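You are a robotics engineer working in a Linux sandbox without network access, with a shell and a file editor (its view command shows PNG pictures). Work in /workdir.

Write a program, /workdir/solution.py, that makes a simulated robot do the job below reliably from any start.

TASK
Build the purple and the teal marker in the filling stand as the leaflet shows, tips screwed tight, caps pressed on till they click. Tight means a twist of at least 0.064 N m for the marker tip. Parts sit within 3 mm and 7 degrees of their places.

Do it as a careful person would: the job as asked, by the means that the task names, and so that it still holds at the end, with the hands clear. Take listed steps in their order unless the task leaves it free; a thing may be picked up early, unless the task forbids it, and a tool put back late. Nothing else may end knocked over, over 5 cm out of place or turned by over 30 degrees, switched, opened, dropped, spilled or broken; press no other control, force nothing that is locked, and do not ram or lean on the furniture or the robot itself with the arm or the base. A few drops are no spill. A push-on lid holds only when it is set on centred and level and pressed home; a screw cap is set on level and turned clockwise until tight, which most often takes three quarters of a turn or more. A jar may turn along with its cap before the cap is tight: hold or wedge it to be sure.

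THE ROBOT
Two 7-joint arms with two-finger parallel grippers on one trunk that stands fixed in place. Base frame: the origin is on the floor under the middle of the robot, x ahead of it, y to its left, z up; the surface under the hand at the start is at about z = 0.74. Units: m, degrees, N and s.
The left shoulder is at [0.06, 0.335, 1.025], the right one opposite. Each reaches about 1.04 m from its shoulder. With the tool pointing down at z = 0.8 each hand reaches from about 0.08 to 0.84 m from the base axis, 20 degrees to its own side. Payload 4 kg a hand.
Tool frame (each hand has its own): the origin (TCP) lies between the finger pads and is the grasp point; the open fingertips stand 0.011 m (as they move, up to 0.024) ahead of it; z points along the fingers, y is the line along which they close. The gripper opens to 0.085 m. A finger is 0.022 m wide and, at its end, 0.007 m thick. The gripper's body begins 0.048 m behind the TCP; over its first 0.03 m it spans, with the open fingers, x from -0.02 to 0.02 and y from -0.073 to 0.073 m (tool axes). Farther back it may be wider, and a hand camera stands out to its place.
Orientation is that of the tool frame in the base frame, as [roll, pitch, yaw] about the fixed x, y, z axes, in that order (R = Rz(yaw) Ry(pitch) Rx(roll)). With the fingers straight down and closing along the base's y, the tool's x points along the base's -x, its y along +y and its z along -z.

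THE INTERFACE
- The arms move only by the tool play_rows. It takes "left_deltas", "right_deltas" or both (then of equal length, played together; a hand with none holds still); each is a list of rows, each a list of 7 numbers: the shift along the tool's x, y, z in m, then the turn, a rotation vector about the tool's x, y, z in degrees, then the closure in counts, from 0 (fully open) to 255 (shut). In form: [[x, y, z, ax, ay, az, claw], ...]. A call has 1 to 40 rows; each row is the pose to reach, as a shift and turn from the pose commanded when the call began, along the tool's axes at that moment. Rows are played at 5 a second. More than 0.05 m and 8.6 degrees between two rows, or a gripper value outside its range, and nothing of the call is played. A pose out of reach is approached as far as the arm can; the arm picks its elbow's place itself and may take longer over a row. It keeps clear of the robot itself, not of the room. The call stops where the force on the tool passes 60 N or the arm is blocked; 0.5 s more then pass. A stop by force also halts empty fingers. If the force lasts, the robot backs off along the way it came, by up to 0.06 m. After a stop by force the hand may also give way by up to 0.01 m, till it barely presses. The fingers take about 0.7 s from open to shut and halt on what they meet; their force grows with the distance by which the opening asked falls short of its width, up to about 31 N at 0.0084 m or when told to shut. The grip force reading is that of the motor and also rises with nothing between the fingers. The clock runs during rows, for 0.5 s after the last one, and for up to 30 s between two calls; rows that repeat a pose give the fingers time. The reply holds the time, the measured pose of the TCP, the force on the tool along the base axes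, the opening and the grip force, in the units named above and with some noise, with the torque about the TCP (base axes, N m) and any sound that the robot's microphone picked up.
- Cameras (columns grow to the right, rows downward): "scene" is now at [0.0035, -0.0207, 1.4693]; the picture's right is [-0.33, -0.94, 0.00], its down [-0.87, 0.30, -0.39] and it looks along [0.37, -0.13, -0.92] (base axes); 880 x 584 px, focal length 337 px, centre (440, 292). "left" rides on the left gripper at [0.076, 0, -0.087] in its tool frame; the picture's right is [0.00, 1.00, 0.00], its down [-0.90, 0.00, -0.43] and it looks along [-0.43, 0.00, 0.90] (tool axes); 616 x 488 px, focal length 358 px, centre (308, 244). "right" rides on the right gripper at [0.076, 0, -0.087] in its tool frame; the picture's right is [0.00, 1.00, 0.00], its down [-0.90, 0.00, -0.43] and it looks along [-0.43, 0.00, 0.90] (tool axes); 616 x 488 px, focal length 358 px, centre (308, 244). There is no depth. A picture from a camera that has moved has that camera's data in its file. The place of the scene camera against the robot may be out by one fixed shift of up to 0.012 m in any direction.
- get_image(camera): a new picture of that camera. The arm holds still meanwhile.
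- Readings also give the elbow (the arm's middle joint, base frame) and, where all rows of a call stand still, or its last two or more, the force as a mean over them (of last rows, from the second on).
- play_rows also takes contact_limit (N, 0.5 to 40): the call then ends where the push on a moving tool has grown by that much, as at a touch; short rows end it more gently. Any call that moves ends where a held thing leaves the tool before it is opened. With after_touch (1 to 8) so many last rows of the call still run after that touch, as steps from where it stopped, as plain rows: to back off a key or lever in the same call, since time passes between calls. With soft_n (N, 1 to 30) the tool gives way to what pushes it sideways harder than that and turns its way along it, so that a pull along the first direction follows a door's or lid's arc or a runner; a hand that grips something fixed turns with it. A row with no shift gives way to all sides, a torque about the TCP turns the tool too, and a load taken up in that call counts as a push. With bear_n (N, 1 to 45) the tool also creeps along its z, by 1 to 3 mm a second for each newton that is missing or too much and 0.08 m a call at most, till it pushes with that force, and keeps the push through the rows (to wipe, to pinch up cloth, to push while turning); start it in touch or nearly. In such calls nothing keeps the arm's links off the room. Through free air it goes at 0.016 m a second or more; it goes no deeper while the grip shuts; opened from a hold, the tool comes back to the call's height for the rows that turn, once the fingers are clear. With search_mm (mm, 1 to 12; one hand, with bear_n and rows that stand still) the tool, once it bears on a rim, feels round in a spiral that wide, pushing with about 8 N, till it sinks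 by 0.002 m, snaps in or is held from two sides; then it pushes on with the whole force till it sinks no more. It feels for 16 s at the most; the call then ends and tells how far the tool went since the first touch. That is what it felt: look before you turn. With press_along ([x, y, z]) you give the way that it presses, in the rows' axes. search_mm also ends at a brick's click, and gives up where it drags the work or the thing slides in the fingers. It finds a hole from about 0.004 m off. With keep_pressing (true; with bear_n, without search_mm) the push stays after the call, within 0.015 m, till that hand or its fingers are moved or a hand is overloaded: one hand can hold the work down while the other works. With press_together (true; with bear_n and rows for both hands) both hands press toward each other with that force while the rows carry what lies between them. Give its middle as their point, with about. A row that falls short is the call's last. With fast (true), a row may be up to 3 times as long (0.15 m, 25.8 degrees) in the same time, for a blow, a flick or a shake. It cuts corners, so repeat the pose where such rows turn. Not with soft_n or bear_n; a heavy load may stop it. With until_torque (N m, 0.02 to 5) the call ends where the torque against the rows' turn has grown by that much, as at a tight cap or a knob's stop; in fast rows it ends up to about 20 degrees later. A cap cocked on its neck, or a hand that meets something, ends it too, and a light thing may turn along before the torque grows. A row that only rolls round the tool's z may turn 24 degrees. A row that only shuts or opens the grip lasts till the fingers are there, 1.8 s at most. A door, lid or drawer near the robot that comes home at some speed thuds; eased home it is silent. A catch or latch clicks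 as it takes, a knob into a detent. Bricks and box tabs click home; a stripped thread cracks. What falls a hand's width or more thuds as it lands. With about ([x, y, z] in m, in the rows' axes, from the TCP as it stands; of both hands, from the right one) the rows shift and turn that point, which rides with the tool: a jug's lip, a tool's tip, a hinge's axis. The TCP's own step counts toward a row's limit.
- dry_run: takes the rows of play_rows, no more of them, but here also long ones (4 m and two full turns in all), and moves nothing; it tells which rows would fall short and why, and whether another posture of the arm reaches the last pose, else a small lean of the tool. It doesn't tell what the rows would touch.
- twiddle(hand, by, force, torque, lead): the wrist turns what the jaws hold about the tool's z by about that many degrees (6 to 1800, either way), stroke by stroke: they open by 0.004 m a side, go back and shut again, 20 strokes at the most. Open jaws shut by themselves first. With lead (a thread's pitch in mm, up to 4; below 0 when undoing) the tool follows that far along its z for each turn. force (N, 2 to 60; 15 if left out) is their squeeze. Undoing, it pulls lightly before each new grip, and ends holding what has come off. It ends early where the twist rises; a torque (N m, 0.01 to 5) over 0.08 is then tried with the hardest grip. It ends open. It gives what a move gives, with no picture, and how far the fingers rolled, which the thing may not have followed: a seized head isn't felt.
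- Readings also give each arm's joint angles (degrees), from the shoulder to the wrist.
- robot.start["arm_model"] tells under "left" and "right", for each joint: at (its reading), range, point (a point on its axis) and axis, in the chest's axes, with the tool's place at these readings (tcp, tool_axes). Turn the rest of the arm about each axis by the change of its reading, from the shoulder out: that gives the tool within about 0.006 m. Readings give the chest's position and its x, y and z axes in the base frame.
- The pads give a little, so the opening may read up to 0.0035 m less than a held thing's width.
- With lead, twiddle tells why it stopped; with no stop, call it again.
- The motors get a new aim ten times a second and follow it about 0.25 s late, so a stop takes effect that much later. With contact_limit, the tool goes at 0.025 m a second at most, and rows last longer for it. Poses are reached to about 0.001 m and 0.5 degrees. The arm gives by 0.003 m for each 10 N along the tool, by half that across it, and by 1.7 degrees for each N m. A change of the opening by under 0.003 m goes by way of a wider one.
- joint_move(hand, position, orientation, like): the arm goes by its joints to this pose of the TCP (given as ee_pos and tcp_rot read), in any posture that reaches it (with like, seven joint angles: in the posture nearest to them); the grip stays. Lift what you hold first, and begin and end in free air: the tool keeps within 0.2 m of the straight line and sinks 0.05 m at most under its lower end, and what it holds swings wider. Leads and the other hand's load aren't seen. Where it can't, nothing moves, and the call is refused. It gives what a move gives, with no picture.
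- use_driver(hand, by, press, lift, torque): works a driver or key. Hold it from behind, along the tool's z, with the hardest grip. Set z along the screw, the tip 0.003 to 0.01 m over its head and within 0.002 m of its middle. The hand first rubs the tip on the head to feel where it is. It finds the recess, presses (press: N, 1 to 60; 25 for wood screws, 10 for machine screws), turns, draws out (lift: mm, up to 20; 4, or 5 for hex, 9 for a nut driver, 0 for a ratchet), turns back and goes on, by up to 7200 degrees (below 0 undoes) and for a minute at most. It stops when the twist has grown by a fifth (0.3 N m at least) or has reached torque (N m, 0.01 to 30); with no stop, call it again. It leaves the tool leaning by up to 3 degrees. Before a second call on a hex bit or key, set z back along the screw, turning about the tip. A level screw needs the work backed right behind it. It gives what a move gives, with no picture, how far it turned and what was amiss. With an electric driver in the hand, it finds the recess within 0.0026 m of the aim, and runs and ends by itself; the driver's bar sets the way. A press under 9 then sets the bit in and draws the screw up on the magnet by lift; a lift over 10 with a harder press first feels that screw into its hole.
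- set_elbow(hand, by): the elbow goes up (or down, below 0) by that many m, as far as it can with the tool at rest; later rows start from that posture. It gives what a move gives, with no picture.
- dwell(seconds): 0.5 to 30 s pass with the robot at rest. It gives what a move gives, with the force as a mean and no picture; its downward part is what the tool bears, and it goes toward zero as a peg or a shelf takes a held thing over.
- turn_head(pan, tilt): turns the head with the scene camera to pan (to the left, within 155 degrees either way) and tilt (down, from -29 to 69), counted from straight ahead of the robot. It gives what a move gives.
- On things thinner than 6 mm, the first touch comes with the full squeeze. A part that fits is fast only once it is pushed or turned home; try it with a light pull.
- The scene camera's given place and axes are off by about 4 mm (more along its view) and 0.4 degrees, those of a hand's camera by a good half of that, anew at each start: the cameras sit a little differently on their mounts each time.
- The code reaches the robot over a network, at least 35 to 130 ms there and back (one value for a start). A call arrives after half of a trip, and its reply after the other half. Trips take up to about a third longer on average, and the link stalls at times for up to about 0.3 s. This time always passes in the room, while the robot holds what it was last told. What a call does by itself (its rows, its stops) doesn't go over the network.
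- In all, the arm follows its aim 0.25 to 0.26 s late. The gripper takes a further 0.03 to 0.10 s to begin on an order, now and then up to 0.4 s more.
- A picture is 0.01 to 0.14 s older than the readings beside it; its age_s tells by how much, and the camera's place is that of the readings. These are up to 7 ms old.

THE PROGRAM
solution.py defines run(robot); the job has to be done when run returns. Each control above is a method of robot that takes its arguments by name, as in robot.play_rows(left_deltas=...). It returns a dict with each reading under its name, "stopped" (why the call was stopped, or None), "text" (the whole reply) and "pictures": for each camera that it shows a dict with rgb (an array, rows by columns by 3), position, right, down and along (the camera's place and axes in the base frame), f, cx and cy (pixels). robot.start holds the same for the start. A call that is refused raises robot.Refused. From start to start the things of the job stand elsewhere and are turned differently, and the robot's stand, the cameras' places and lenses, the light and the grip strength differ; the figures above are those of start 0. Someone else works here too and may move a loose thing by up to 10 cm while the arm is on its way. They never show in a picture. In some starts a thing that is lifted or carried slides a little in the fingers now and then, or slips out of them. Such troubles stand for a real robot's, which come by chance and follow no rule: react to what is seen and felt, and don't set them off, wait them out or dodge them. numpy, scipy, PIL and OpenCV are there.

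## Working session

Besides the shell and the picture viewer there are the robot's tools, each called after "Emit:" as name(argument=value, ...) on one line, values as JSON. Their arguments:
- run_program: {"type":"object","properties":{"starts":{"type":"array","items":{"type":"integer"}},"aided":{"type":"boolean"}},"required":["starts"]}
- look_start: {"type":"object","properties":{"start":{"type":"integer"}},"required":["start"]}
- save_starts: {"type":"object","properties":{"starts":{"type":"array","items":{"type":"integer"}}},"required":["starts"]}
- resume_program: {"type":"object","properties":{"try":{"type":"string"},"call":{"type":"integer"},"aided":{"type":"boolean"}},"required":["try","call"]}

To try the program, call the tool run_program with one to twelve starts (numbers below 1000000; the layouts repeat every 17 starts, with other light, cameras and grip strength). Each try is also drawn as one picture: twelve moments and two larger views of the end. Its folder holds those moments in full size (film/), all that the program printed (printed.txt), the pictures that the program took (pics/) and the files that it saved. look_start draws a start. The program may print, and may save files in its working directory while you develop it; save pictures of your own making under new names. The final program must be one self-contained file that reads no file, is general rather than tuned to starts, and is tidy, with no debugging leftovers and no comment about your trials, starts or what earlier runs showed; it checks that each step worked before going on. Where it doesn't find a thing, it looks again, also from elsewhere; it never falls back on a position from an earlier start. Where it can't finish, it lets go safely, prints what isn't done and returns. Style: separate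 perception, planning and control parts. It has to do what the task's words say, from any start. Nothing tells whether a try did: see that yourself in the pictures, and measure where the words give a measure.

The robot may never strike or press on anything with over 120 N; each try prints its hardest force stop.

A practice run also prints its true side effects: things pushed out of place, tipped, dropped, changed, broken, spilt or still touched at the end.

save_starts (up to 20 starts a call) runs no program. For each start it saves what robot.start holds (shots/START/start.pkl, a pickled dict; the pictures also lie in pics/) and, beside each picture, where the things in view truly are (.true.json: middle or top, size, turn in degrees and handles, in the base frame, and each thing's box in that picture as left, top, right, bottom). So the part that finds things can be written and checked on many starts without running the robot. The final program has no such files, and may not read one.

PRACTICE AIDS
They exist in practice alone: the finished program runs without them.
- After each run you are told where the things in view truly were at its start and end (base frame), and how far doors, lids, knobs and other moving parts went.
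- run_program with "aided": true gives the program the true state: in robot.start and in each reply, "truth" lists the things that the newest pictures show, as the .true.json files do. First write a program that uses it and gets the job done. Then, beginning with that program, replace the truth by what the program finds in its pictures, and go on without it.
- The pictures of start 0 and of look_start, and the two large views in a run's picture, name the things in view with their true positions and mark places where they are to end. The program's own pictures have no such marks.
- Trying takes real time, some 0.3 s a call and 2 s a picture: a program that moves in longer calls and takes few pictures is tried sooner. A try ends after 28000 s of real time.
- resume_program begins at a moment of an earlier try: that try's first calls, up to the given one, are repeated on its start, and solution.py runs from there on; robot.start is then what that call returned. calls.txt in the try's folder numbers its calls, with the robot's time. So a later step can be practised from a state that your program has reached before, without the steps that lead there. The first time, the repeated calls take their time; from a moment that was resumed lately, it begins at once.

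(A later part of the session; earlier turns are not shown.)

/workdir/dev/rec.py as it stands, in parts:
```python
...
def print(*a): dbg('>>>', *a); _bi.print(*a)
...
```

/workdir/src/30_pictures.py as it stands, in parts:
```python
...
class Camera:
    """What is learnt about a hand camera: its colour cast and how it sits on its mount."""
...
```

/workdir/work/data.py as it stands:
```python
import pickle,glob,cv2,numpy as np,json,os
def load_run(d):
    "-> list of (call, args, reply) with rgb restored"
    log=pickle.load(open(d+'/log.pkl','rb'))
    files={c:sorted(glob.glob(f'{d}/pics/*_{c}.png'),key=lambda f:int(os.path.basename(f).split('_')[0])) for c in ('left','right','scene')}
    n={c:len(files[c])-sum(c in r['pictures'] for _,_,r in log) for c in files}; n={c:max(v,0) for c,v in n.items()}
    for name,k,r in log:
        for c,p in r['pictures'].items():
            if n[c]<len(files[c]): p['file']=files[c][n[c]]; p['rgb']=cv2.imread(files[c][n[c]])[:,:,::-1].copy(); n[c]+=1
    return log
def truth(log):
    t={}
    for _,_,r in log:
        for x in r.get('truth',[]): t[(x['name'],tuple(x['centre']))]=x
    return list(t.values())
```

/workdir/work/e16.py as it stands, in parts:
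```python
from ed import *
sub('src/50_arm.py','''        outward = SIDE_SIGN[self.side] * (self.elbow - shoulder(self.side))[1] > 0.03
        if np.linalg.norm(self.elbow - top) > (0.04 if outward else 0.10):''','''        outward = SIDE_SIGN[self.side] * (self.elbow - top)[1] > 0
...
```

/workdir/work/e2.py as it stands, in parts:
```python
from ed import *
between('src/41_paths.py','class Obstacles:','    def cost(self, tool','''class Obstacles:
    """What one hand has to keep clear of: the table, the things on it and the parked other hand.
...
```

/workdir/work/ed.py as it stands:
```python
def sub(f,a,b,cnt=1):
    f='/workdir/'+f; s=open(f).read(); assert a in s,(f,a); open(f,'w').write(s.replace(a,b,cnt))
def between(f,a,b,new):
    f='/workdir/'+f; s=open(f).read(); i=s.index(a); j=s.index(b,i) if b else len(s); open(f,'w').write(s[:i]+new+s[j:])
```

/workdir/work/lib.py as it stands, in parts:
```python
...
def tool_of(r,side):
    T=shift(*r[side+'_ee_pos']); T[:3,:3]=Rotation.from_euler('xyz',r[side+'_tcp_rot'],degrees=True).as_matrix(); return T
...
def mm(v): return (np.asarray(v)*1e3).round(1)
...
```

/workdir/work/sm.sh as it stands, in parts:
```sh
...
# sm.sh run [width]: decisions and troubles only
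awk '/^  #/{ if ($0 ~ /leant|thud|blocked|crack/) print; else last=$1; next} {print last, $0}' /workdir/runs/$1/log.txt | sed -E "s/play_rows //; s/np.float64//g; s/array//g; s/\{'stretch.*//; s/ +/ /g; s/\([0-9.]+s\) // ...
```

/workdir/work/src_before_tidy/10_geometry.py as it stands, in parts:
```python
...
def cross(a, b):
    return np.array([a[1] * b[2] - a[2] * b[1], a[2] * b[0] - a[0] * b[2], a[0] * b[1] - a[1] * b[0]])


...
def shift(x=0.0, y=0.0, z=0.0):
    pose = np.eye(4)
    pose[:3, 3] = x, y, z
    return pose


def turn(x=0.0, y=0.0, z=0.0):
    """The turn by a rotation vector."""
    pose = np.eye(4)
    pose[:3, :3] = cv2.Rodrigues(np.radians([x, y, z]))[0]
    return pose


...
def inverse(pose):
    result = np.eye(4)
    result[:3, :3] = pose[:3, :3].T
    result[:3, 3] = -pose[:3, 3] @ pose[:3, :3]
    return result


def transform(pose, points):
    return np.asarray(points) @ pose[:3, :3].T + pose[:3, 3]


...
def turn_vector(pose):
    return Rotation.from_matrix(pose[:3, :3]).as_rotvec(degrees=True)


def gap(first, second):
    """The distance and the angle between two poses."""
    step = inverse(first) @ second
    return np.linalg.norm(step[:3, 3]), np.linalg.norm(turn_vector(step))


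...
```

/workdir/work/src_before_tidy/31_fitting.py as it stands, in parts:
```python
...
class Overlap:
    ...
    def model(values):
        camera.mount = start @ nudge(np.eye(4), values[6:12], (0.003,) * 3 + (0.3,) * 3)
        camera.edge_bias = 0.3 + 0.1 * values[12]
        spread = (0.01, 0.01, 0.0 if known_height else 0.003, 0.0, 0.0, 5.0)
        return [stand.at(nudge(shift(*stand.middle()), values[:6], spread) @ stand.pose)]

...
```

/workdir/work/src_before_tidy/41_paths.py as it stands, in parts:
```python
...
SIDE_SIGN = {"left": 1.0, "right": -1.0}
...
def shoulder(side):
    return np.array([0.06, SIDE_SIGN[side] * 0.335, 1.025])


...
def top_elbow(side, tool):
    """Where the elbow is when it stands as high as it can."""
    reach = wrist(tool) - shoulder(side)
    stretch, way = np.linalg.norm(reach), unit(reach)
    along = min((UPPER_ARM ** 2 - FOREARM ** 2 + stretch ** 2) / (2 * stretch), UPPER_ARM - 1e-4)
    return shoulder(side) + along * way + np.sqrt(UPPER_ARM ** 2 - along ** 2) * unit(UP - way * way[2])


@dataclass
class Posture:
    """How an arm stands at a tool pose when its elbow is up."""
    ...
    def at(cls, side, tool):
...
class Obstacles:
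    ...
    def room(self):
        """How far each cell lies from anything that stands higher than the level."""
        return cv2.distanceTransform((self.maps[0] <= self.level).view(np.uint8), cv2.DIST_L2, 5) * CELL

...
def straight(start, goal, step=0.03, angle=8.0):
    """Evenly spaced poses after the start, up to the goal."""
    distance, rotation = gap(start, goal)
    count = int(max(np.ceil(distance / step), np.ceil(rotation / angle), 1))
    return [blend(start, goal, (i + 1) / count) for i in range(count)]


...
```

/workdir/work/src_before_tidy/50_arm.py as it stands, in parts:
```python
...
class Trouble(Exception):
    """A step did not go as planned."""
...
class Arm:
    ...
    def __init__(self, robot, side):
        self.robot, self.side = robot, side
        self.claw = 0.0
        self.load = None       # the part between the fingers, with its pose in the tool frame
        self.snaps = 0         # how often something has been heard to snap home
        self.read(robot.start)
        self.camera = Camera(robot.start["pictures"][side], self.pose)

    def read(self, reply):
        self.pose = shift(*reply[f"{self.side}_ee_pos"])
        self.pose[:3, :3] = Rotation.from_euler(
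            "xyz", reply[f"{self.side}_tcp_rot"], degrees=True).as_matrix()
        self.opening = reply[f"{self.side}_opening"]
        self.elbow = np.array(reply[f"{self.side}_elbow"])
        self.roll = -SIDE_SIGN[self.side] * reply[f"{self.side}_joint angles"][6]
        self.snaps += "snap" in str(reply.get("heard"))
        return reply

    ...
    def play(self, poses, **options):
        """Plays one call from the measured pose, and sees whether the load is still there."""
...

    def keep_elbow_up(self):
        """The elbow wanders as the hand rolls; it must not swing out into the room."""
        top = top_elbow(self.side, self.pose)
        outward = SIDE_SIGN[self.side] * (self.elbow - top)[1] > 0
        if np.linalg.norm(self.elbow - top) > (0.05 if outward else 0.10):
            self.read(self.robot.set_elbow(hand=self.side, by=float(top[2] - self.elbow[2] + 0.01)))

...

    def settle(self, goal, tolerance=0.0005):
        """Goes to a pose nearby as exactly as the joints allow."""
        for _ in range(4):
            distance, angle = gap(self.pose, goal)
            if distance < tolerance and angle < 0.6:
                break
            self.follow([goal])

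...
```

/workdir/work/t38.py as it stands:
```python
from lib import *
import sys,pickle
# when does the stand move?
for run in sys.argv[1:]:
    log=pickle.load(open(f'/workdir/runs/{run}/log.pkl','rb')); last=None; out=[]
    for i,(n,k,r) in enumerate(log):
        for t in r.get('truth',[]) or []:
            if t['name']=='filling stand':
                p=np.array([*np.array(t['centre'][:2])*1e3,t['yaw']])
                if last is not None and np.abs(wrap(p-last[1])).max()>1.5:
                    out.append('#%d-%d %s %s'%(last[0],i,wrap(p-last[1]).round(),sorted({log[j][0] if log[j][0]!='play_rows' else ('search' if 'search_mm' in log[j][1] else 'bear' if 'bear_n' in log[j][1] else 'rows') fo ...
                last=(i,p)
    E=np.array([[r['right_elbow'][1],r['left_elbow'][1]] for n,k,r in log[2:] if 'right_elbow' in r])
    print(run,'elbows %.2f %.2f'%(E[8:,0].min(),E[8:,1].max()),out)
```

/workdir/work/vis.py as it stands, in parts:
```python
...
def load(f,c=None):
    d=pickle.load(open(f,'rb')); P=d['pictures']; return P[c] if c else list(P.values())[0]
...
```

Emit:
run_program(starts=[0,1,2,4,5,6], aided=true)

```text
start 0: the program ran to its end; ended at 1588 s after 900 calls; force stops 0; side effects: none; picture: runs/031_start0/film.png
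truly, at the start (base frame, m): filling stand middle [0.428, 0.077, 0.759], turned 178.0 degrees; marker barrel middle [0.472, -0.019, 0.751], turned -82.0 degrees; ink cartridge middle [0.66, -0.006, 0.79], turned -69.0 degrees; marker barrel middle [0.54, -0.123, 0.751], turned -102.0 degrees; ink cartridge middle [0.64, 0.047, 0.79], turned -69.0 degrees; marker tip middle [0.696, -0.086, 0.767], turned -105.0 degrees; marker cap middle [0.619, -0.081, 0.756], turned -79.0 degrees; marker tip middle [0.731, 0.063, 0.767], turned 117.0 degrees; marker cap middle [0.641, -0.256, 0.756], turned 163.0 degrees; communion board middle [0.55, 0.295, 0.752], turned -90.0 degrees; communion cup middle [0.68, 0.185, 0.759], turned -90.0 degrees; communion cup middle [0.675, 0.25, 0.759], turned -90.0 degrees; cartridge block middle [0.65, 0.02, 0.754], turned -69.0 degrees; communion cup middle [0.68, 0.315, 0.759], turned -90.0 degrees; communion cup middle [0.675, 0.38, 0.759], turned -90.0 degrees; brass cross middle [0.69, 0.445, 0.792], turned -90.0 degrees
truly, at the end (base frame, m): filling stand middle [0.428, 0.077, 0.759], turned 178.0 degrees; marker barrel middle [0.468, 0.076, 0.791], turned 177.0 degrees; ink cartridge middle [0.468, 0.076, 0.804], turned 142.0 degrees; marker barrel middle [0.388, 0.079, 0.791], turned -3.0 degrees; ink cartridge middle [0.387, 0.078, 0.804], turned -36.0 degrees; marker tip middle [0.468, 0.076, 0.852], turned -108.0 degrees; marker cap middle [0.468, 0.076, 0.869], turned -170.0 degrees; marker tip middle [0.388, 0.079, 0.852], turned 86.0 degrees; marker cap middle [0.388, 0.079, 0.869], turned 42.0 degrees; communion board middle [0.55, 0.295, 0.752], turned -90.0 degrees; flask cap middle [0.515, 0.485, 0.748], turned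 90.0 degrees
teal barrel: it slipped out of the fingers
teal barrel: the right arm stopped short (stopped in row 13 (right hand): the arm was blocked (upper arm on something outside); the commanded pose is now the measured one)
teal barrel: the right arm stopped short (stopped in row 5 (right hand): the arm was blocked (upper arm on something outside); the commanded pose is now the measured one)
purple barrel: it slipped out of the fingers
purple cartridge: it slipped out of the fingers
teal cartridge: it slipped out of the fingers
purple tip: it slipped out of the fingers
teal tip: it slipped out of the fingers
purple cap: it slipped out of the fingers
teal cap: it is not where it was
teal cap: it slipped out of the fingers
Both markers are built.

start 1: the program ran to its end; ended at 1627 s after 924 calls; force stops 0; side effects: none; picture: runs/031_start1/film.png
truly, at the start (base frame, m): filling stand middle [0.456, 0.106, 0.759], turned 5.0 degrees; marker barrel middle [0.52, -0.045, 0.751], turned -107.0 degrees; ink cartridge middle [0.652, 0.016, 0.79], turned -94.0 degrees; marker barrel middle [0.558, -0.172, 0.751], turned -127.0 degrees; ink cartridge middle [0.656, 0.072, 0.79], turned -94.0 degrees; marker tip middle [0.509, 0.013, 0.767], turned 67.0 degrees; marker cap middle [0.692, -0.092, 0.756], turned 74.0 degrees; marker tip middle [0.379, -0.078, 0.767], turned 112.0 degrees; marker cap middle [0.738, -0.05, 0.756], turned 130.0 degrees; communion board middle [0.55, 0.295, 0.752], turned -90.0 degrees; communion cup middle [0.675, 0.25, 0.759], turned -90.0 degrees; communion cup middle [0.68, 0.315, 0.759], turned -90.0 degrees; communion cup middle [0.68, 0.185, 0.759], turned -90.0 degrees; communion cup middle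 [0.675, 0.38, 0.759], turned -90.0 degrees; flask cap middle [0.515, 0.485, 0.748], turned 90.0 degrees; juice flask middle [0.605, 0.485, 0.779], turned -90.0 degrees
truly, at the end (base frame, m): filling stand middle [0.456, 0.106, 0.759], turned 5.0 degrees; marker barrel middle [0.416, 0.103, 0.791], turned 4.0 degrees; marker barrel middle [0.495, 0.11, 0.791], turned -176.0 degrees; marker tip middle [0.416, 0.103, 0.852], turned -83.0 degrees; marker cap middle [0.416, 0.103, 0.869], turned 108.0 degrees; marker tip middle [0.495, 0.11, 0.852], turned 136.0 degrees; marker cap middle [0.495, 0.11, 0.869], turned -11.0 degrees; communion board middle [0.55, 0.295, 0.752], turned -90.0 degrees; flask cap middle [0.515, 0.485, 0.748], turned 90.0 degrees
teal barrel: it slipped out of the fingers
teal barrel: it slipped out of the fingers
purple barrel: it slipped out of the fingers
purple cartridge: it slipped out of the fingers
teal cartridge: it slipped out of the fingers
purple tip: it slipped out of the fingers
purple tip: it slipped out of the fingers
teal tip: it slipped out of the fingers
purple cap: it slipped out of the fingers
teal cap: it slipped out of the fingers
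Both markers are built.

start 2: the program ran to its end; ended at 1359 s after 746 calls; force stops 0; side effects: none; picture: runs/031_start2/film.png
truly, at the start (base frame, m): filling stand middle [0.504, 0.04, 0.759], turned -6.0 degrees; marker barrel middle [0.526, -0.044, 0.751], turned -81.0 degrees; ink cartridge middle [0.681, 0.06, 0.79], turned -88.0 degrees; marker barrel middle [0.46, -0.121, 0.751], turned -82.0 degrees; ink cartridge middle [0.679, 0.116, 0.79], turned -88.0 degrees; marker tip middle [0.656, -0.111, 0.767], turned -176.0 degrees; marker cap middle [0.639, -0.239, 0.756], turned -171.0 degrees; marker tip middle [0.571, -0.143, 0.767], turned -4.0 degrees; marker cap middle [0.647, -0.042, 0.756], turned -36.0 degrees; communion board middle [0.55, 0.295, 0.752], turned -90.0 degrees; communion cup middle [0.68, 0.185, 0.759], turned -90.0 degrees; cartridge block middle [0.68, 0.088, 0.754], turned -88.0 degrees; communion cup middle [0.675, 0.25, 0.759], turned -90.0 degrees; communion cup middle [0.68, 0.315, 0.759], turned -90.0 degrees
truly, at the end (base frame, m): filling stand middle [0.504, 0.04, 0.759], turned -6.0 degrees; marker barrel middle [0.464, 0.044, 0.791], turned 173.0 degrees; marker barrel middle [0.544, 0.036, 0.791], turned 172.0 degrees; marker tip middle [0.464, 0.044, 0.852], turned 163.0 degrees; marker cap middle [0.464, 0.044, 0.869], turned -133.0 degrees; marker tip middle [0.544, 0.036, 0.852], turned 83.0 degrees; marker cap middle [0.544, 0.036, 0.869], turned -81.0 degrees; communion board middle [0.55, 0.295, 0.752], turned -90.0 degrees; flask cap middle [0.515, 0.485, 0.748], turned 90.0 degrees
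teal barrel: it slipped out of the fingers
purple barrel: it slipped out of the fingers
purple cartridge: it slipped out of the fingers
teal cartridge: it slipped out of the fingers
teal tip: it slipped out of the fingers
purple tip: it slipped out of the fingers
teal cap: it slipped out of the fingers
purple cap: it slipped out of the fingers
Both markers are built.

start 4: the program ran to its end; ended at 1568 s after 869 calls; force stops 0; side effects: none; picture: runs/031_start4/film.png
truly, at the start (base frame, m): filling stand middle [0.51, 0.057, 0.759], turned -102.0 degrees; marker barrel middle [0.467, -0.067, 0.751], turned -92.0 degrees; ink cartridge middle [0.634, -0.051, 0.79], turned -93.0 degrees; marker barrel middle [0.557, -0.121, 0.751], turned -109.0 degrees; ink cartridge middle [0.637, 0.004, 0.79], turned -93.0 degrees; marker tip middle [0.674, -0.218, 0.767], turned -133.0 degrees; marker cap middle [0.365, -0.103, 0.756], turned -14.0 degrees; marker tip middle [0.546, -0.181, 0.767], turned 73.0 degrees; marker cap middle [0.714, -0.061, 0.756], turned 129.0 degrees; communion board middle [0.55, 0.295, 0.752], turned -90.0 degrees; cartridge block middle [0.635, -0.024, 0.754], turned -93.0 degrees; communion cup middle [0.675, 0.25, 0.759], turned -90.0 degrees; communion cup middle [0.68, 0.185, 0.759], turned -90.0 degrees; communion cup middle [0.68, 0.315, 0.759], turned -90.0 degrees
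truly, at the end (base frame, m): filling stand middle [0.509, 0.057, 0.759], turned -102.0 degrees; marker barrel middle [0.518, 0.096, 0.791], turned -103.0 degrees; marker barrel middle [0.502, 0.018, 0.791], turned 78.0 degrees; marker tip middle [0.518, 0.096, 0.852], turned 62.0 degrees; marker cap middle [0.518, 0.096, 0.869], turned 15.0 degrees; marker tip middle [0.502, 0.018, 0.852], turned 93.0 degrees; marker cap middle [0.502, 0.018, 0.869], turned -27.0 degrees; communion board middle [0.55, 0.295, 0.752], turned -90.0 degrees; flask cap middle [0.515, 0.485, 0.748], turned 90.0 degrees
purple barrel: it slipped out of the fingers
purple barrel: it is not where it was
teal barrel: it slipped out of the fingers
purple cartridge: it slipped out of the fingers
teal cartridge: it slipped out of the fingers
teal tip: it slipped out of the fingers
purple tip: it slipped out of the fingers
purple tip: it slipped out of the fingers
purple cap: it slipped out of the fingers
teal cap: it slipped out of the fingers
Both markers are built.

start 5: the program ran to its end; ended at 1724 s after 939 calls; force stops 0; side effects: none; picture: runs/031_start5/film.png
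truly, at the start (base frame, m): filling stand middle [0.53, 0.051, 0.759], turned 102.0 degrees; marker barrel middle [0.532, -0.06, 0.751], turned -94.0 degrees; ink cartridge middle [0.637, -0.026, 0.79], turned -89.0 degrees; marker barrel middle [0.637, -0.147, 0.751], turned -83.0 degrees; ink cartridge middle [0.636, 0.03, 0.79], turned -89.0 degrees; marker tip middle [0.678, 0.135, 0.767], turned -54.0 degrees; marker cap middle [0.709, -0.007, 0.756], turned 38.0 degrees; marker tip middle [0.502, -0.123, 0.767], turned -35.0 degrees; marker cap middle [0.496, -0.176, 0.756], turned 10.0 degrees; communion board middle [0.55, 0.295, 0.752], turned -90.0 degrees; cartridge block middle [0.636, 0.002, 0.754], turned -89.0 degrees; communion cup middle [0.68, 0.185, 0.759], turned -90.0 degrees; communion cup middle [0.675, 0.25, 0.759], turned -90.0 degrees; communion cup middle [0.68, 0.315, 0.759], turned -90.0 degrees; communion cup middle [0.675, 0.38, 0.759], turned -90.0 degrees; flask cap middle [0.515, 0.485, 0.748], turned 90.0 degrees
truly, at the end (base frame, m): filling stand middle [0.53, 0.051, 0.759], turned 102.0 degrees; marker barrel middle [0.538, 0.011, 0.791], turned -79.0 degrees; marker barrel middle [0.522, 0.09, 0.791], turned 11.0 degrees; marker tip middle [0.538, 0.011, 0.852], turned 160.0 degrees; marker cap middle [0.538, 0.011, 0.869], turned 9.0 degrees; marker tip middle [0.522, 0.09, 0.852], turned -1.0 degrees; marker cap middle [0.522, 0.09, 0.869], turned 133.0 degrees; communion board middle [0.55, 0.295, 0.752], turned -90.0 degrees; flask cap middle [0.515, 0.485, 0.748], turned 90.0 degrees
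teal barrel: it slipped out of the fingers
purple barrel: it slipped out of the fingers
purple cartridge: it slipped out of the fingers
teal cartridge: it slipped out of the fingers
teal tip: it slipped out of the fingers
purple tip: it slipped out of the fingers
teal cap: it slipped out of the fingers
purple cap: it slipped out of the fingers
purple cap: there is no room for the hand
Both markers are built.

start 6: the program ran to its end; ended at 1557 s after 872 calls; force stops 0; side effects: none; picture: runs/031_start6/film.png
truly, at the start (base frame, m): filling stand middle [0.511, 0.05, 0.759], turned 1.0 degrees; marker barrel middle [0.586, -0.081, 0.751], turned -95.0 degrees; ink cartridge middle [0.688, 0.059, 0.79], turned -79.0 degrees; marker barrel middle [0.552, -0.028, 0.751], turned -90.0 degrees; ink cartridge middle [0.678, 0.114, 0.79], turned -79.0 degrees; marker tip middle [0.69, -0.031, 0.767], turned -174.0 degrees; marker cap middle [0.561, -0.125, 0.756], turned -9.0 degrees; marker tip middle [0.784, -0.04, 0.767], turned 2.0 degrees; marker cap middle [0.637, -0.186, 0.756], turned -40.0 degrees; communion board middle [0.6, 0.295, 0.752], turned -90.0 degrees; cartridge block middle [0.683, 0.086, 0.754], turned -79.0 degrees; communion cup middle [0.725, 0.25, 0.759], turned -90.0 degrees; communion cup middle [0.73, 0.185, 0.759], turned -90.0 degrees; communion cup middle [0.73, 0.315, 0.759], turned -90.0 degrees; communion cup middle [0.725, 0.38, 0.759], turned -90.0 degrees; flask cap middle [0.565, 0.485, 0.748], turned 90.0 degrees
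truly, at the end (base frame, m): filling stand middle [0.511, 0.05, 0.759], turned 1.0 degrees; marker barrel middle [0.471, 0.049, 0.791], turned -1.0 degrees; marker barrel middle [0.551, 0.05, 0.791], turned 0.0 degrees; ink cartridge middle [0.551, 0.05, 0.804], turned -70.0 degrees; marker tip middle [0.471, 0.049, 0.852], turned -146.0 degrees; marker cap middle [0.471, 0.049, 0.869], turned -27.0 degrees; marker tip middle [0.551, 0.05, 0.852], turned 170.0 degrees; marker cap middle [0.551, 0.05, 0.869], turned -164.0 degrees; flask cap middle [0.565, 0.485, 0.748], turned 90.0 degrees; communion board middle [0.6, 0.295, 0.752], turned -90.0 degrees
teal barrel: it slipped out of the fingers
purple barrel: it slipped out of the fingers
purple cartridge: it slipped out of the fingers
teal cartridge: it slipped out of the fingers
purple tip: it slipped out of the fingers
teal tip: it slipped out of the fingers
purple cap: it slipped out of the fingers
purple cap: it is not where it was
teal cap: it slipped out of the fingers
Both markers are built.
```

```bash
cd /workdir; n=$(grep -n "upper arm" runs/031_start0/log.txt | head -1 | cut -d: -f1); sed -n "$((n-22)),$((n+26))p" runs/031_start0/log.txt | sed 's/F \[[^]]*\] //; s/np.float64//g' | cut -c1-210; cd work; python t38.py 031_start{0,1,2,4,5,6} 026_start100{3,4,5,6,7,8}
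```

```text
  #96 picture right
* track_held (0.8s) ('foot', array([37.5,  0.1,  6. ]), 'moved', array([-0.5,  0.1, -0.1]), array([0. , 0.2, 0. ]), 'TRUE-EST [ 1.2 -0.1 -0.4] tilt 90/90')
  #97 play_rows t=162.9 r 4  [0.493, -0.1467, 0.7886] [180.0, 20.5, -45.0] w 0.0208 J [15, 47, 6, 91, -26, 57, -39] E [0.36, -0.26, 1.31]  
  #98 play_rows t=165.7 r 11 {'contact_limit': 4.0} [0.4964, -0.1474, 0.7693] [-179.8, 20.1, -44.9] w 0.0208 J [15, 49, 6, 91, -26, 55, -38] E [0.37, -0.25, 1.3]  
  #99 play_rows t=167.0 r 3  [0.4963, -0.1474, 0.7694] [-179.8, 20.1, -44.9] w 0.0349 J [15, 49, 6, 91, -26, 55, -38] E [0.37, -0.25, 1.3]  
  #100 play_rows t=169.0 r 7  [0.4941, -0.1488, 0.8296] [-179.8, 20.0, -44.9] w 0.0349 J [16, 43, 7, 90, -24, 62, -41] E [0.34, -0.26, 1.33]  
== take cost 3.2 right teal barrel tool [ 476.  -128.7  768.1] yaw 135 tilt 35 lean -55 spin None lying True {'stretch': 0.44, 'twist': -56.88, 'bend': 43.1, 'roll': -142.9, 'room': 0.28, 'flare': -0.23, 'lead'
  #101 play_rows t=172.2 r 13  [0.4802, -0.1311, 0.8796] [179.9, -27.9, -44.9] w 0.0369 J [66, 35, 34, 106, 14, 42, -93] E [0.16, -0.11, 1.37]  
  #102 play_rows t=173.4 r 3  [0.4756, -0.1285, 0.8772] [-179.8, -35.1, -45.3] w 0.0369 J [75, 39, 39, 107, 18, 41, -101] E [0.14, -0.07, 1.35]  
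  #103 picture right
* track_resting (0.1s) (array([ 489.8, -140.8,  750.4]), 'moved', array([ 2.5, -0.8,  0. ]), (0.0), 'TRUE-EST [ 0.2 -0.2  0.6] tilt 90/90')
  #104 play_rows t=174.7 r 3  [0.4775, -0.1298, 0.8076] [179.7, -34.7, -45.0] w 0.0369 J [72, 47, 37, 109, 16, 32, -104] E [0.16, -0.04, 1.31]  
  #105 picture right
* track_resting (0.1s) (array([ 489.7, -140.8,  750.4]), 'moved', array([-0.2, -0. ,  0. ]), (0.0), 'TRUE-EST [ 0.3 -0.2  0.6] tilt 90/90')
  #106 play_rows t=177.3 r 9 {'contact_limit': 4.0} [0.4789, -0.1291, 0.768] [179.9, -35.0, -44.9] w 0.0369 J [72, 53, 37, 109, 15, 27, -106] E [0.17, -0.02, 1.28]  
  #107 picture right
* track_resting (0.2s) (array([ 489.8, -140.8,  750.4]), 'moved', array([0.1, 0. , 0. ]), (0.1), 'TRUE-EST [ 0.2 -0.2  0.6] tilt 90/90')
  #108 play_rows t=179.1 r 3  [0.4786, -0.1294, 0.7691] [179.9, -35.0, -44.9] w 0.0205 J [72, 52, 37, 109, 15, 27, -106] E [0.17, -0.01, 1.28]  
  #109 play_rows t=181.2 r 8  [0.4789, -0.129, 0.8097] [179.9, -35.0, -44.9] w 0.0205 J [73, 47, 38, 109, 16, 32, -103] E [0.16, -0.03, 1.31]  
  #110 set_elbow t=182.9 r 0 {'hand': 'right', 'by': 0.03716837577860254} [0.4789, -0.1291, 0.8096] [179.9, -35.0, -44.9] w 0.0205 J [60, 43, 18, 108, 39, 38, -125] E [0.21, -0.08, 1.33]  
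== seat cost 1.1 right teal barrel tool [387.3  59.5 806.9] yaw 88 tilt 55 lean -55 spin 270 lying False {'stretch': 0.35, 'twist': 111.81, 'bend': 52.87, 'roll': -6.03, 'room': 0.41, 'flare': -0.13, 'lead': 0.
  #111 play_rows t=186.5 r 14  [0.4315, -0.0338, 0.9182] [-158.2, 8.3, -66.7] w 0.0205 J [34, 18, -4, 117, -3, 22, -103] E [0.17, -0.26, 1.43]  
  #112 play_rows t=189.5 r 14  [0.3864, 0.0601, 0.9216] [-176.4, 53.6, -87.2] w 0.0205 J [-19, 52, -66, 123, -43, 2, -69] E [0.37, -0.45, 1.28] stopped in row 13 (right hand): the arm was blocked (upper arm on 
  #113 dwell t=190.1 r 0 {'seconds': 0.5} [0.3887, 0.0553, 0.9176] [-176.7, 52.9, -88.1] w 0.0205 J [-19, 52, -66, 123, -43, 1, -69] E [0.37, -0.44, 1.29] stopped (right hand): the arm was blocked (upper arm on
>>> teal barrel: the right arm stopped short (stopped in row 13 (right hand): the arm was blocked (upper arm on something outside); the commanded pose is now the measured one)
  #114 play_rows t=192.4 r 9  [0.3883, 0.0553, 0.9872] [-177.2, 53.1, -88.4] w 0.0205 J [-20, 37, -63, 119, -46, 16, -76] E [0.29, -0.42, 1.36]  ['the right upper arm leant on something, up to 17 N', 'hardest p
  #115 set_elbow t=194.8 r 0 {'hand': 'right', 'by': 0.06324580297860559} [0.3875, 0.0556, 0.9875] [-177.2, 53.1, -88.4] w 0.0205 J [6, 23, -23, 120, -76, 38, -51] E [0.22, -0.32, 1.41]  ['hardest press of base
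== survey teal barrel
  #116 set_elbow t=195.8 r 0 {'hand': 'right', 'by': 0.015402352203486283} [0.3878, 0.0556, 0.9874] [-177.3, 53.1, -88.4] w 0.0205 J [9, 22, -18, 120, -78, 40, -51] E [0.22, -0.31, 1.41]  ['hardest press of bas
  #117 play_rows t=198.0 r 8  [0.405, 0.0051, 0.9981] [-141.7, 27.3, -31.9] w 0.0205 J [5, 18, -18, 115, -58, 44, -20] E [0.19, -0.32, 1.42]  ['hardest press of base, trunk or arm so far: 41 N', 'stops so far: 
  #118 play_rows t=200.0 r 7  [0.4215, -0.0452, 1.0114] [-142.0, -4.8, 5.5] w 0.0205 J [-1, 17, -19, 108, -41, 51, 15] E [0.18, -0.34, 1.43]  ['hardest press of base, trunk or arm so far: 41 N', 'stops so far: 
  #119 play_rows t=201.9 r 7  [0.4376, -0.0949, 1.0193] [-161.9, -25.2, 51.3] w 0.0205 J [-7, 16, -24, 103, -28, 56, 55] E [0.17, -0.35, 1.43]  ['hardest press of base, trunk or arm so far: 41 N', 'stops so far
  #120 play_rows t=203.9 r 7  [0.4494, -0.1294, 1.0287] [-179.8, -25.5, 90.0] w 0.0205 J [-11, 17, -27, 98, -19, 62, 84] E [0.18, -0.36, 1.43]  ['hardest press of base, trunk or arm so far: 41 N', 'stops so far
  #121 picture right
  #122 play_rows t=206.5 r 6  [0.5419, 0.0367, 1.0289] [179.8, -25.5, 90.2] w 0.0205 J [13, 35, -24, 69, -8, 64, 62] E [0.3, -0.29, 1.37]  ['hardest press of base, trunk or arm so far: 41 N', 'stops so far: 2']
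  #123 set_elbow t=207.5 r 0 {'hand': 'right', 'by': 0.015500399983475513} [0.5424, 0.0363, 1.029] [179.8, -25.4, 90.2] w 0.0205 J [15, 35, -20, 69, -11, 65, 64] E [0.29, -0.27, 1.37]  ['hardest press of base, 
  #124 play_rows t=209.6 r 4  [0.58, 0.1104, 1.0298] [-179.8, -25.8, 89.9] w 0.0205 J [23, 45, -18, 50, -9, 72, 57] E [0.34, -0.22, 1.32]  ['hardest press of base, trunk or arm so far: 41 N', 'stops so far: 2']
  #125 picture right
  #126 play_rows t=211.8 r 8  [0.5866, 0.0851, 1.0285] [179.8, -19.1, 41.7] w 0.0205 J [38, 38, 1, 59, -2, 64, 5] E [0.27, -0.18, 1.36]  ['hardest press of base, trunk or arm so far: 41 N', 'stops so far: 2']
  #127 play_rows t=214.0 r 8  [0.5871, 0.0603, 1.029] [179.6, -25.6, 0.2] w 0.0205 J [54, 36, 19, 65, 6, 61, -43] E [0.21, -0.13, 1.36]  ['hardest press of base, trunk or arm so far: 41 N', 'stops so far: 2']
  #128 picture right
  #129 play_rows t=216.0 r 6  [0.5867, -0.1288, 1.0289] [179.9, -25.4, 0.0] w 0.0205 J [40, 21, 18, 90, 5, 47, -27] E [0.18, -0.24, 1.42]  ['hardest press of base, trunk or arm so far: 41 N', 'stops so far: 2']
  #130 play_rows t=217.5 r 5  [0.5911, -0.2382, 1.0292] [180.0, -25.4, 0.0] w 0.0205 J [26, 16, 17, 96, 0, 43, -10] E [0.17, -0.29, 1.43]  ['hardest press of base, trunk or arm so far: 41 N', 'stops so far: 2']
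  #131 picture right
  #132 play_rows t=220.2 r 10  [0.4369, -0.2204, 1.0282] [-179.9, -25.5, -0.1] w 0.0205 J [37, -2, 13, 118, 16, 42, -34] E [0.05, -0.34, 1.45]  ['hardest press of base, trunk or arm so far: 41 N', 'stops so far
  #133 picture right
  #134 play_rows t=222.0 r 6  [0.4089, -0.0311, 1.0268] [179.9, -25.5, -0.1] w 0.0205 J [57, 11, 4, 103, 25, 52, -67] E [0.11, -0.26, 1.44]  ['hardest press of base, trunk or arm so far: 41 N', 'stops so far: 2
  #135 play_rows t=223.6 r 5  [0.3883, 0.0811, 1.0291] [-179.9, -25.5, -0.1] w 0.0205 J [65, 22, 1, 88, 26, 61, -75] E [0.13, -0.19, 1.41]  ['hardest press of base, trunk or arm so far: 41 N', 'stops so far: 2'
  #136 picture right
031_start0 elbows -0.47 0.39 []
031_start1 elbows -0.50 0.47 []
031_start2 elbows -0.47 0.45 []
031_start4 elbows -0.36 0.42 []
031_start5 elbows -0.40 0.40 []
031_start6 elbows -0.44 0.33 []
026_start1003 elbows -0.37 0.39 []
026_start1004 elbows -0.35 0.33 []
026_start1005 elbows -0.36 0.33 []
026_start1006 elbows -0.36 0.37 []
026_start1007 elbows -0.37 0.31 []
026_start1008 elbows -0.37 0.32 []
```

```bash
cd /workdir/work; cat > t52.py <<'E'
from lib import *
import pickle,glob,sys
runs=sorted(d for p in sys.argv[1:] for d in glob.glob(f'/workdir/runs/{p}_*'))
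for d in runs:
    log=pickle.load(open(d+'/log.pkl','rb')); last=log[0][2]
    for i,(n,k,r) in enumerate(log[1:],1):
        if 'right_elbow' not in r: continue
        for side in ('right','left'):
            e0,e1=np.array(last[side+'_elbow']),np.array(r[side+'_elbow'])
            if SIDE_SIGN[side]*e1[1]>(0.415 if side=='right' else 0.45) and SIDE_SIGN[side]*(e1-e0)[1]>0.005:
                a,b=Posture.at(side,tool_of(last,side)),Posture.at(side,tool_of(r,side))
                print(d[-13:],i,n,side[0],len(k.get(side+'_deltas',[])),'E',e0.round(2),e1.round(2),'top y %.2f'%top_elbow(side,tool_of(r,side))[1],'twist %.0f>%.0f bend %.0f>%.0f roll %.0f>%.0f'%(a.twist,b.twist,a.bend,b.bend,a.roll,b.roll))
        last=r
E
python t52.py 024 025 026 031; python - <<'E'
import pickle
s=pickle.load(open('/workdir/runs/031_start0/log.pkl','rb'))[0][2]
print(s['arm_model']['right'])
E
```

```text
s/025_start11 918 play_rows r 6 E [ 0.04 -0.38  1.44] [-0.   -0.46  1.42] top y -0.33 twist -0>-0 bend 73>78 roll -15>1
ns/025_start3 817 play_rows r 4 E [ 0.04 -0.38  1.44] [-0.01 -0.44  1.42] top y -0.33 twist 0>-0 bend 73>78 roll -13>1
ns/025_start8 77 play_rows r 6 E [ 0.06 -0.34  1.44] [-0.02 -0.46  1.42] top y -0.40 twist -18>-3 bend 60>73 roll -68>-30
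ns/031_start0 112 play_rows r 14 E [ 0.17 -0.26  1.42] [ 0.37 -0.45  1.28] top y -0.25 twist 6>95 bend 22>47 roll -101>-30
ns/031_start0 138 play_rows r 12 E [ 0.15 -0.25  1.43] [ 0.36 -0.42  1.31] top y -0.24 twist 15>97 bend 18>41 roll -78>-23
ns/031_start0 140 play_rows r 6 E [ 0.36 -0.42  1.31] [ 0.38 -0.43  1.28] top y -0.24 twist 97>98 bend 41>46 roll -23>-29
ns/031_start0 179 play_rows r 6 E [ 0.06 -0.34  1.45] [-0.01 -0.47  1.41] top y -0.40 twist -19>-3 bend 59>73 roll -67>-29
ns/031_start0 897 play_rows r 9 E [ 0.09 -0.23  1.43] [ 0.04 -0.42  1.44] top y -0.35 twist 0>-0 bend 66>74 roll -36>-16
ns/031_start0 899 play_rows r 6 E [ 0.04 -0.41  1.44] [-0.   -0.47  1.41] top y -0.33 twist -1>0 bend 74>77 roll -17>2
ns/031_start1 187 play_rows r 6 E [ 0.06 -0.34  1.44] [ 0.01 -0.5   1.41] top y -0.40 twist -18>-3 bend 60>72 roll -67>-28
ns/031_start1 453 play_rows l 8 E [0.05 0.35 1.45] [-0.    0.47  1.42] top y 0.33 twist -10>0 bend 59>78 roll 46>-1
ns/031_start2 77 play_rows r 6 E [ 0.06 -0.34  1.44] [-0.01 -0.47  1.41] top y -0.40 twist -19>-4 bend 60>73 roll -67>-31
ns/031_start2 116 play_rows l 12 E [0.32 0.26 1.35] [0.36 0.45 1.29] top y 0.31 twist 0>-56 bend 64>64 roll -70>-125
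ns/031_start6 871 play_rows r 8 E [ 0.07 -0.33  1.45] [-0.01 -0.44  1.43] top y -0.33 twist -0>-0 bend 72>78 roll -20>1
{'at': [-9.38, 30.05, -46.52, 76.27, 21.49, 82.55, 144.07], 'range': [[-175.0, 175.0], [-126.0, 126.0], [-175.0, 175.0], [2.0, 145.0], [-175.0, 175.0], [-117.0, 117.0], [-175.0, 175.0]], 'point': [[0.06, -0.33, -0.1284], [0.0591, -0.3353, 0.0], [0.162, -0.3588, 0.1821], [0.2628, -0.371, 0.3665], [0.4269, -0.2447, 0.3419], [0.5118, -0.1829, 0.3282], [0.5118, -0.1827, 0.1607]], 'axis': [[0.0, 0.0, 1.0], [0.163, 0.9866, 0.0], [-0.4941, 0.0816, -0.8656], [-0.5076, 0.7812, 0.3634], [-0.8029, -0.5819, 0.1293], [-0.5868, 0.8097, 0.0001], [-0.0002, -0.0003, 1.0]], 'slides': [False, False, False, False, False, False, False], 'tcp': [0.5118, -0.1827, 0.0187], 'tool_axes': [[-1.0, 0.0, -0.0002], [0.0, 1.0, 0.0003], [0.0002, 0.0003, -1.0]]}
```

```bash
cd /workdir/work; cat > t53.py <<'E'
from lib import *
import pickle,glob,sys
CH=np.array([0,0,1.0247])
class Chain:
    def __init__(s,m):
        s.at=np.array(m['at']); s.P=np.array(m['point'])+CH; s.A=np.array(m['axis']); s.T=shift(*np.array(m['tcp'])+CH); s.T[:3,:3]=np.array(m['tool_axes']).T
    def fk(s,q):
        M=np.eye(4); P=[];A=[]
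        for p,a,d in zip(s.P,s.A,q-s.at):
            P.append(transform(M,p)); A.append(M[:3,:3]@a); M=M@shift(*p)@turn(*a*d)@shift(*-p)
        return M@s.T,np.array(P),np.array(A)
    def go(s,q,poses,W,lam,sub=2):
        T=s.fk(q)[0]; T0=T
        for pose in poses:
            for k in range(sub):
                T,P,A=s.fk(q); J=np.vstack([np.cross(A,T[:3,3]-P).T,A.T*0.3])
                e=np.r_[pose[:3,3]-T[:3,3],0.3*np.radians(turn_vector(pose@inverse(T)))]
                q=q+np.degrees(W*(J.T@np.linalg.solve((J*W)@J.T+lam**2*np.eye(6),e)))
        return q
data=[]
for d in ['031_start0','031_start1','031_start2']:
    log=pickle.load(open(f'/workdir/runs/{d}/log.pkl','rb')); last=log[0][2]; C={s:Chain(last['arm_model'][s]) for s in SIDE_SIGN}
    for i,(n,k,r) in enumerate(log[1:],1):
        if 'right_elbow' not in r: continue
        for side in SIDE_SIGN:
            rows=k.get(side+'_deltas',[])
            if len(rows)>4 and gap(tool_of(last,side),tool_of(r,side))[1]>15:
                q=np.array(last[side+'_joint angles']); T=C[side].fk(q)[0]
                data.append((d,i,side,C[side],q,[T@shift(*w[:3])@turn(*w[3:6]) for w in rows],np.array(r[side+'_joint angles']),np.array(r[side+'_elbow'])))
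        last=r
print(len(data))
if __name__=='__main__':
  for W,lam in ((np.ones(7),0.01),(np.ones(7),0.05),(np.array([1,1,1,1,2,2,2.]),0.02),(np.array([1,1,1,1,.5,.5,.5]),0.02)):
    E=[]
    for d,i,side,c,q,poses,q1,e1 in data[::3]+[x for x in data if x[0]=='031_start0' and x[1] in (112,138,179,899)]:
        p=c.go(q,poses,W,lam); E.append(np.linalg.norm(c.fk(p)[1][3]-c.fk(q1)[1][3]))
    print(W,lam,'elbow error mm: median %.0f 90%% %.0f max %.0f'%tuple(1e3*np.percentile(E,[50,90,100])),mm(E[-4:]))
E
python t53.py
```

```text
727
[1. 1. 1. 1. 1. 1. 1.] 0.01 elbow error mm: median 2 90% 4 max 100 [  1.3   1.2 100.2   1.7]
[1. 1. 1. 1. 1. 1. 1.] 0.05 elbow error mm: median 2 90% 4 max 99 [ 1.3  1.2 99.   2.1]
[1. 1. 1. 1. 2. 2. 2.] 0.02 elbow error mm: median 10 90% 23 max 100 [  8.3   1.3 100.3   5.8]
[1.  1.  1.  1.  0.5 0.5 0.5] 0.02 elbow error mm: median 12 90% 29 max 85 [13.   1.2 85.   2.7]
```

```bash
cd /workdir/work; cat > t54.py <<'E'
from t53 import *
for d,i,side,c,q,poses,q1,e1 in data:
    p=c.go(q,poses,np.ones(7),0.02); e=c.fk(p)[1][3]-c.fk(q1)[1][3]
    if np.linalg.norm(e)>0.012: print(d,i,side,len(poses),'q0',q.round(),'q1',q1.round(),'pred',p.round(),'E',e1.round(2),'pred',c.fk(p)[1][3].round(2))
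E
python t54.py | cut -c1-250; grep "^  #17[5-9] \|^  #18[01] " ../runs/031_start0/log.txt | sed 's/F \[[^]]*\] //' | cut -c1-170
```

```text
727
031_start0 112 right 14 q0 [  34.   18.   -4.  117.   -3.   22. -103.] q1 [-19.  52. -66. 123. -43.   2. -69.] pred [-19.  66. -68. 124. -38.  -9. -66.] E [ 0.37 -0.45  1.28] pred [ 0.42 -0.46  1.2 ]
031_start0 195 left 10 q0 [ 68.  28.  42. 107. -16.  46. -59.] q1 [  97.   40.   56.  102.   -2.   54. -111.] pred [ 100.   43.   63.  103.   -7.   54. -106.] E [0.04 0.06 1.34] pred [0.02 0.04 1.33]
031_start0 235 left 10 q0 [ 76.   5.  26. 112.  23.  50. -62.] q1 [ 44.  47.  11.  63. -17.  81. -37.] pred [ 47.  48.  18.  63. -22.  82. -33.] E [0.29 0.12 1.31] pred [0.28 0.11 1.31]
031_start0 623 right 8 q0 [ 55.  32.  12.  77.  11.  54. -44.] q1 [ 14.  19. -19.  94.  -4.  51.  26.] pred [ 20.  18. -11.  94.  -7.  51.  30.] E [ 0.19 -0.3   1.42] pred [ 0.18 -0.29  1.42]
031_start0 624 right 7 q0 [ 14.  19. -19.  94.  -4.  51.  26.] q1 [-19.  19. -38.  97. -15.  61.  80.] pred [-13.  17. -30.  98. -18.  62.  83.] E [ 0.18 -0.38  1.42] pred [ 0.18 -0.36  1.43]
031_start2 169 left 8 q0 [ 75.   4.  26. 112.  23.  50. -63.] q1 [ 34.  18.  -5. 103.  -8.  44.  14.] pred [ 49.  18.  13. 103. -16.  45.  22.] E [0.17 0.27 1.43] pred [0.15 0.24 1.43]
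031_start2 238 left 8 q0 [ 86.   5.  38. 112.  21.  49. -61.] q1 [39. 22. 12. 92. -4. 54. 23.] pred [ 49.  22.  27.  93. -12.  54.  30.] E [0.18 0.24 1.42] pred [0.17 0.21 1.41]
  #175 play_rows t=293.9 r 6  [0.4073, -0.0312, 1.0284] [179.7, -25.5, 0.1] w 0.0855 J [61, 11, 8, 103, 24, 53, -66] E [0.11, -0.26, 1.44]  ['hardest press of base, trunk
  #176 play_rows t=295.5 r 5  [0.389, 0.0799, 1.0314] [-179.7, -25.6, -0.2] w 0.0855 J [68, 22, 5, 88, 24, 60, -74] E [0.12, -0.19, 1.41]  ['hardest press of base, trunk 
  #177 picture right
  #178 play_rows t=302.3 r 8  [0.3111, -0.0846, 1.0364] [-179.5, -19.1, -0.1] w 0.0855 J [62, -1, 4, 113, 19, 59, -66] E [0.06, -0.34, 1.45]  ['hardest press of base, tru
  #179 play_rows t=304.3 r 6  [0.244, -0.253, 1.0537] [-179.7, -6.7, -0.1] w 0.0855 J [60, -22, 20, 121, 12, 75, -44] E [-0.01, -0.47, 1.41]  ['hardest press of base, tru
  #180 set_elbow t=305.5 r 0 {'hand': 'right', 'by': 0.018162569840542313} [0.244, -0.2531, 1.0537] [179.9, -6.5, 0.0] w 0.0855 J [50, -21, 14, 121, 9, 74, -39] E [-0.03,
  #181 play_rows t=307.2 r 6  [0.2811, -0.3416, 1.0605] [-180.0, 0.1, -0.2] w 0.0855 J [48, -17, 37, 115, 10, 79, -14] E [-0.02, -0.42, 1.43]  ['hardest press of base, tr
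```

```bash
cd /workdir/work; python - <<'E'
from ed import *
sub('src/41_paths.py','''@dataclass
class Posture:''','''def elbow_sticks_out(side, tool, elbow):
    """Whether an elbow stands out into the room, and farther than it has to."""
    sign = SIDE_SIGN[side]
    return sign * (elbow - shoulder(side))[1] > 0.03 and sign * (elbow - top_elbow(side, tool))[1] > 0.02


class Linkage:
    """The joints of an arm, after the robot's own model of it."""

    def __init__(self, model, chest):
        self.angles, self.axes = np.array(model["at"]), np.array(model["axis"])
        self.points = np.add(model["point"], chest)
        self.tool = shift(*np.add(model["tcp"], chest))
        self.tool[:3, :3] = np.transpose(model["tool_axes"])

    def at(self, angles):
        """The pose of the tool, a point on each joint's axis, and those axes."""
        motion, points, axes = np.eye(4), [], []
        for point, axis, change in zip(self.points, self.axes, angles - self.angles):
            points.append(transform(motion, point))
            axes.append(motion[:3, :3] @ axis)
            motion = motion @ shift(*point) @ turn(*axis * change) @ shift(*-point)
        return motion @ self.tool, np.array(points), np.array(axes)

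    def elbows(self, angles, poses):
        """Where the elbow wanders as the tool goes through poses with the least motion of the joints."""
        for pose in poses:
            for _ in range(3):
                tool, points, axes = self.at(angles)
                jacobian = np.hstack([np.cross(axes, tool[:3, 3] - points), axes]).T
                error = np.r_[(pose - tool)[:3, 3], np.radians(turn_vector(pose @ inverse(tool)))]
                angles = angles + np.degrees(
                    jacobian.T @ np.linalg.solve(jacobian @ jacobian.T + 0.0004 * np.eye(6), error))
            yield points[3]


@dataclass
class Posture:''')
sub('src/50_arm.py','''        self.camera = Camera(robot.start["pictures"][side], self.pose)
''','''        self.camera = Camera(robot.start["pictures"][side], self.pose)
        self.linkage = Linkage(robot.start["arm_model"][side], robot.start["chest position"])
''')
sub('src/50_arm.py','''        self.roll = -SIDE_SIGN[self.side] * reply[f"{self.side}_joint angles"][6]
''','''        self.joints = np.array(reply[f"{self.side}_joint angles"])
        self.roll = -SIDE_SIGN[self.side] * self.joints[6]
''')
between('src/50_arm.py','    def keep_elbow_up','    def settle','''    def raise_elbow(self):
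        top = top_elbow(self.side, self.pose)
        self.read(self.robot.set_elbow(hand=self.side, by=float(max(top[2] - self.elbow[2], 0.0) + 0.01)))

    def keep_elbow_up(self):
        """The elbow wanders as the hand turns; it must not swing out into the room."""
        astray = self.elbow - top_elbow(self.side, self.pose)
        if (np.linalg.norm(astray) > (0.05 if SIDE_SIGN[self.side] * astray[1] > 0 else 0.10)
                or elbow_sticks_out(self.side, self.pose, self.elbow)):
            self.raise_elbow()

    def next_leg(self, poses):
        """How many of the poses to play before the elbow is seen to again."""
        for count, (pose, elbow) in enumerate(zip(poses[:39], self.linkage.elbows(self.joints, poses))):
            if np.any(np.greater(gap(self.pose, pose), (0.2, 55))):
                return count
            if elbow_sticks_out(self.side, pose, elbow):
                break
        return count + 1

    def follow(self, poses, slack=0.02):
        """Goes through the poses in free air, with pauses for the elbow.
        It may fall short of the last one by the slack."""
        dense, last = [], self.pose
        for pose in poses:
            dense += straight(last, pose, 0.04, 7.5)
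            last = pose
        while dense:
            dense[:1] = straight(self.pose, dense[0], 0.045, 8.2)
            count = self.next_leg(dense)
            leg, dense = dense[:count], dense[count:]
            reply = self.play(leg if dense else leg + leg[-1:])
            distance, angle = gap(self.pose, leg[-1])
            if reply["stopped"] or max(distance, angle / 300) > (0.02 if dense else slack):
                raise Trouble(f"the {self.side} arm stopped short ({reply['stopped']})")
            if dense or len(leg) > 3:
                self.keep_elbow_up()

''')
sub('src/50_arm.py','''    def raise_elbow(self):
        top = top_elbow(self.side, self.pose)
        self.read(self.robot.set_elbow(hand=self.side, by=float(max(top[2] - self.elbow[2], 0.0) + 0.01)))

''','')
sub('src/50_arm.py','''            self.raise_elbow()
''','''            self.read(self.robot.set_elbow(hand=self.side, by=float(max(-astray[2], 0.0) + 0.01)))
''')
E
python - <<'E'
import pickle,numpy as np
from lib import *
log=pickle.load(open('/workdir/runs/031_start0/log.pkl','rb')); s=log[0][2]; print([k for k in s if 'chest' in k], s['chest position'])
L=Linkage(s['arm_model']['right'],s['chest position'])
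import time
for i in (112,179,899):
    last=next(r for n,k,r in log[i-1::-1] if 'right_elbow' in r); T=tool_of(last,'right'); P=[T@shift(*w[:3])@turn(*w[3:6]) for w in log[i][1]['right_deltas']]
    t=time.time(); E=list(L.elbows(np.array(last['right_joint angles']),P)); print(i,'%.2fs'%(time.time()-t),[(round(float(e[1]),2),int(elbow_sticks_out('right',p,e))) for e,p in zip(E,P)],log[i][2]['right_elbow'],E[-1])
# how well does set_elbow reach the top?
for run in ('031_start0','031_start1','031_start2'):
  log=pickle.load(open(f'/workdir/runs/{run}/log.pkl','rb')); last=log[0][2]; D=[]
  for i,(n,k,r) in enumerate(log):
    if n=='set_elbow':
        sd=k['hand']; top=top_elbow(sd,tool_of(r,sd)); D.append((SIDE_SIGN[sd]*(last[sd+'_elbow'][1]-top[1]),SIDE_SIGN[sd]*(r[sd+'_elbow'][1]-top[1]),k['by']))
    if 'right_elbow' in r: last=r
  D=np.array(D); o=D[:,0]>0; print(run,len(D),'outward before/after/by',mm(D[o][::4]).tolist())
E
```

```text
['chest position', 'chest axes'] [0.0001, 0.0001, 1.0247]
112 0.01s [(-0.28, 0), (-0.29, 0), (-0.31, 0), (-0.33, 0), (-0.35, 0), (-0.37, 1), (-0.39, 1), (-0.41, 1), (-0.42, 1), (-0.44, 1), (-0.46, 1), (-0.46, 1), (-0.46, 1), (-0.46, 1)] [0.3688, -0.449, 1.285] [ 0.418 -0.464  1.201]
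179 0.00s [(-0.36, 0), (-0.37, 0), (-0.4, 0), (-0.43, 1), (-0.45, 1), (-0.46, 1)] [-0.0136, -0.47, 1.4136] [-0.02  -0.465  1.415]
899 0.00s [(-0.43, 1), (-0.45, 1), (-0.46, 1), (-0.48, 1), (-0.48, 1), (-0.48, 1)] [-0.0015, -0.4728, 1.4149] [ 0.001 -0.478  1.414]
031_start0 60 outward before/after/by [[63.1, 44.3, 20.7], [46.6, 35.5, 15.9], [150.7, 46.9, 63.2], [156.6, 48.2, 72.3], [30.8, 27.6, 15.4], [54.6, 36.1, 20.4], [52.7, 42.6, 17.6], [51.8, 51.8, 13.7], [33.0, 26.1, 16.2], [56.6, 37.1, 19.0], [30.4, 30.4, 14.7], [59.5, 49.2, 17.7], [47.0, 31.8, 16.7], [68.4, 60.2, 15.7]]
031_start1 55 outward before/after/by [[66.6, 54.8, 18.2], [68.0, 29.7, 24.2], [61.7, 46.3, 18.0], [86.5, 53.5, 19.9], [48.8, 38.2, 15.4], [131.9, 40.6, 31.1], [29.5, 25.7, 16.4], [63.4, 34.4, 23.7], [72.4, 42.6, 23.4], [82.7, 51.6, 27.2], [78.4, 49.4, 24.0], [31.5, 26.8, 14.4]]
031_start2 35 outward before/after/by [[56.3, 46.2, 17.1], [61.1, 33.5, 25.1], [64.3, 44.8, 20.0], [44.9, 44.9, 14.2], [71.7, 32.2, 27.1], [72.9, 33.4, 30.0], [81.2, 26.3, 35.4], [96.3, 30.9, 37.9]]
```

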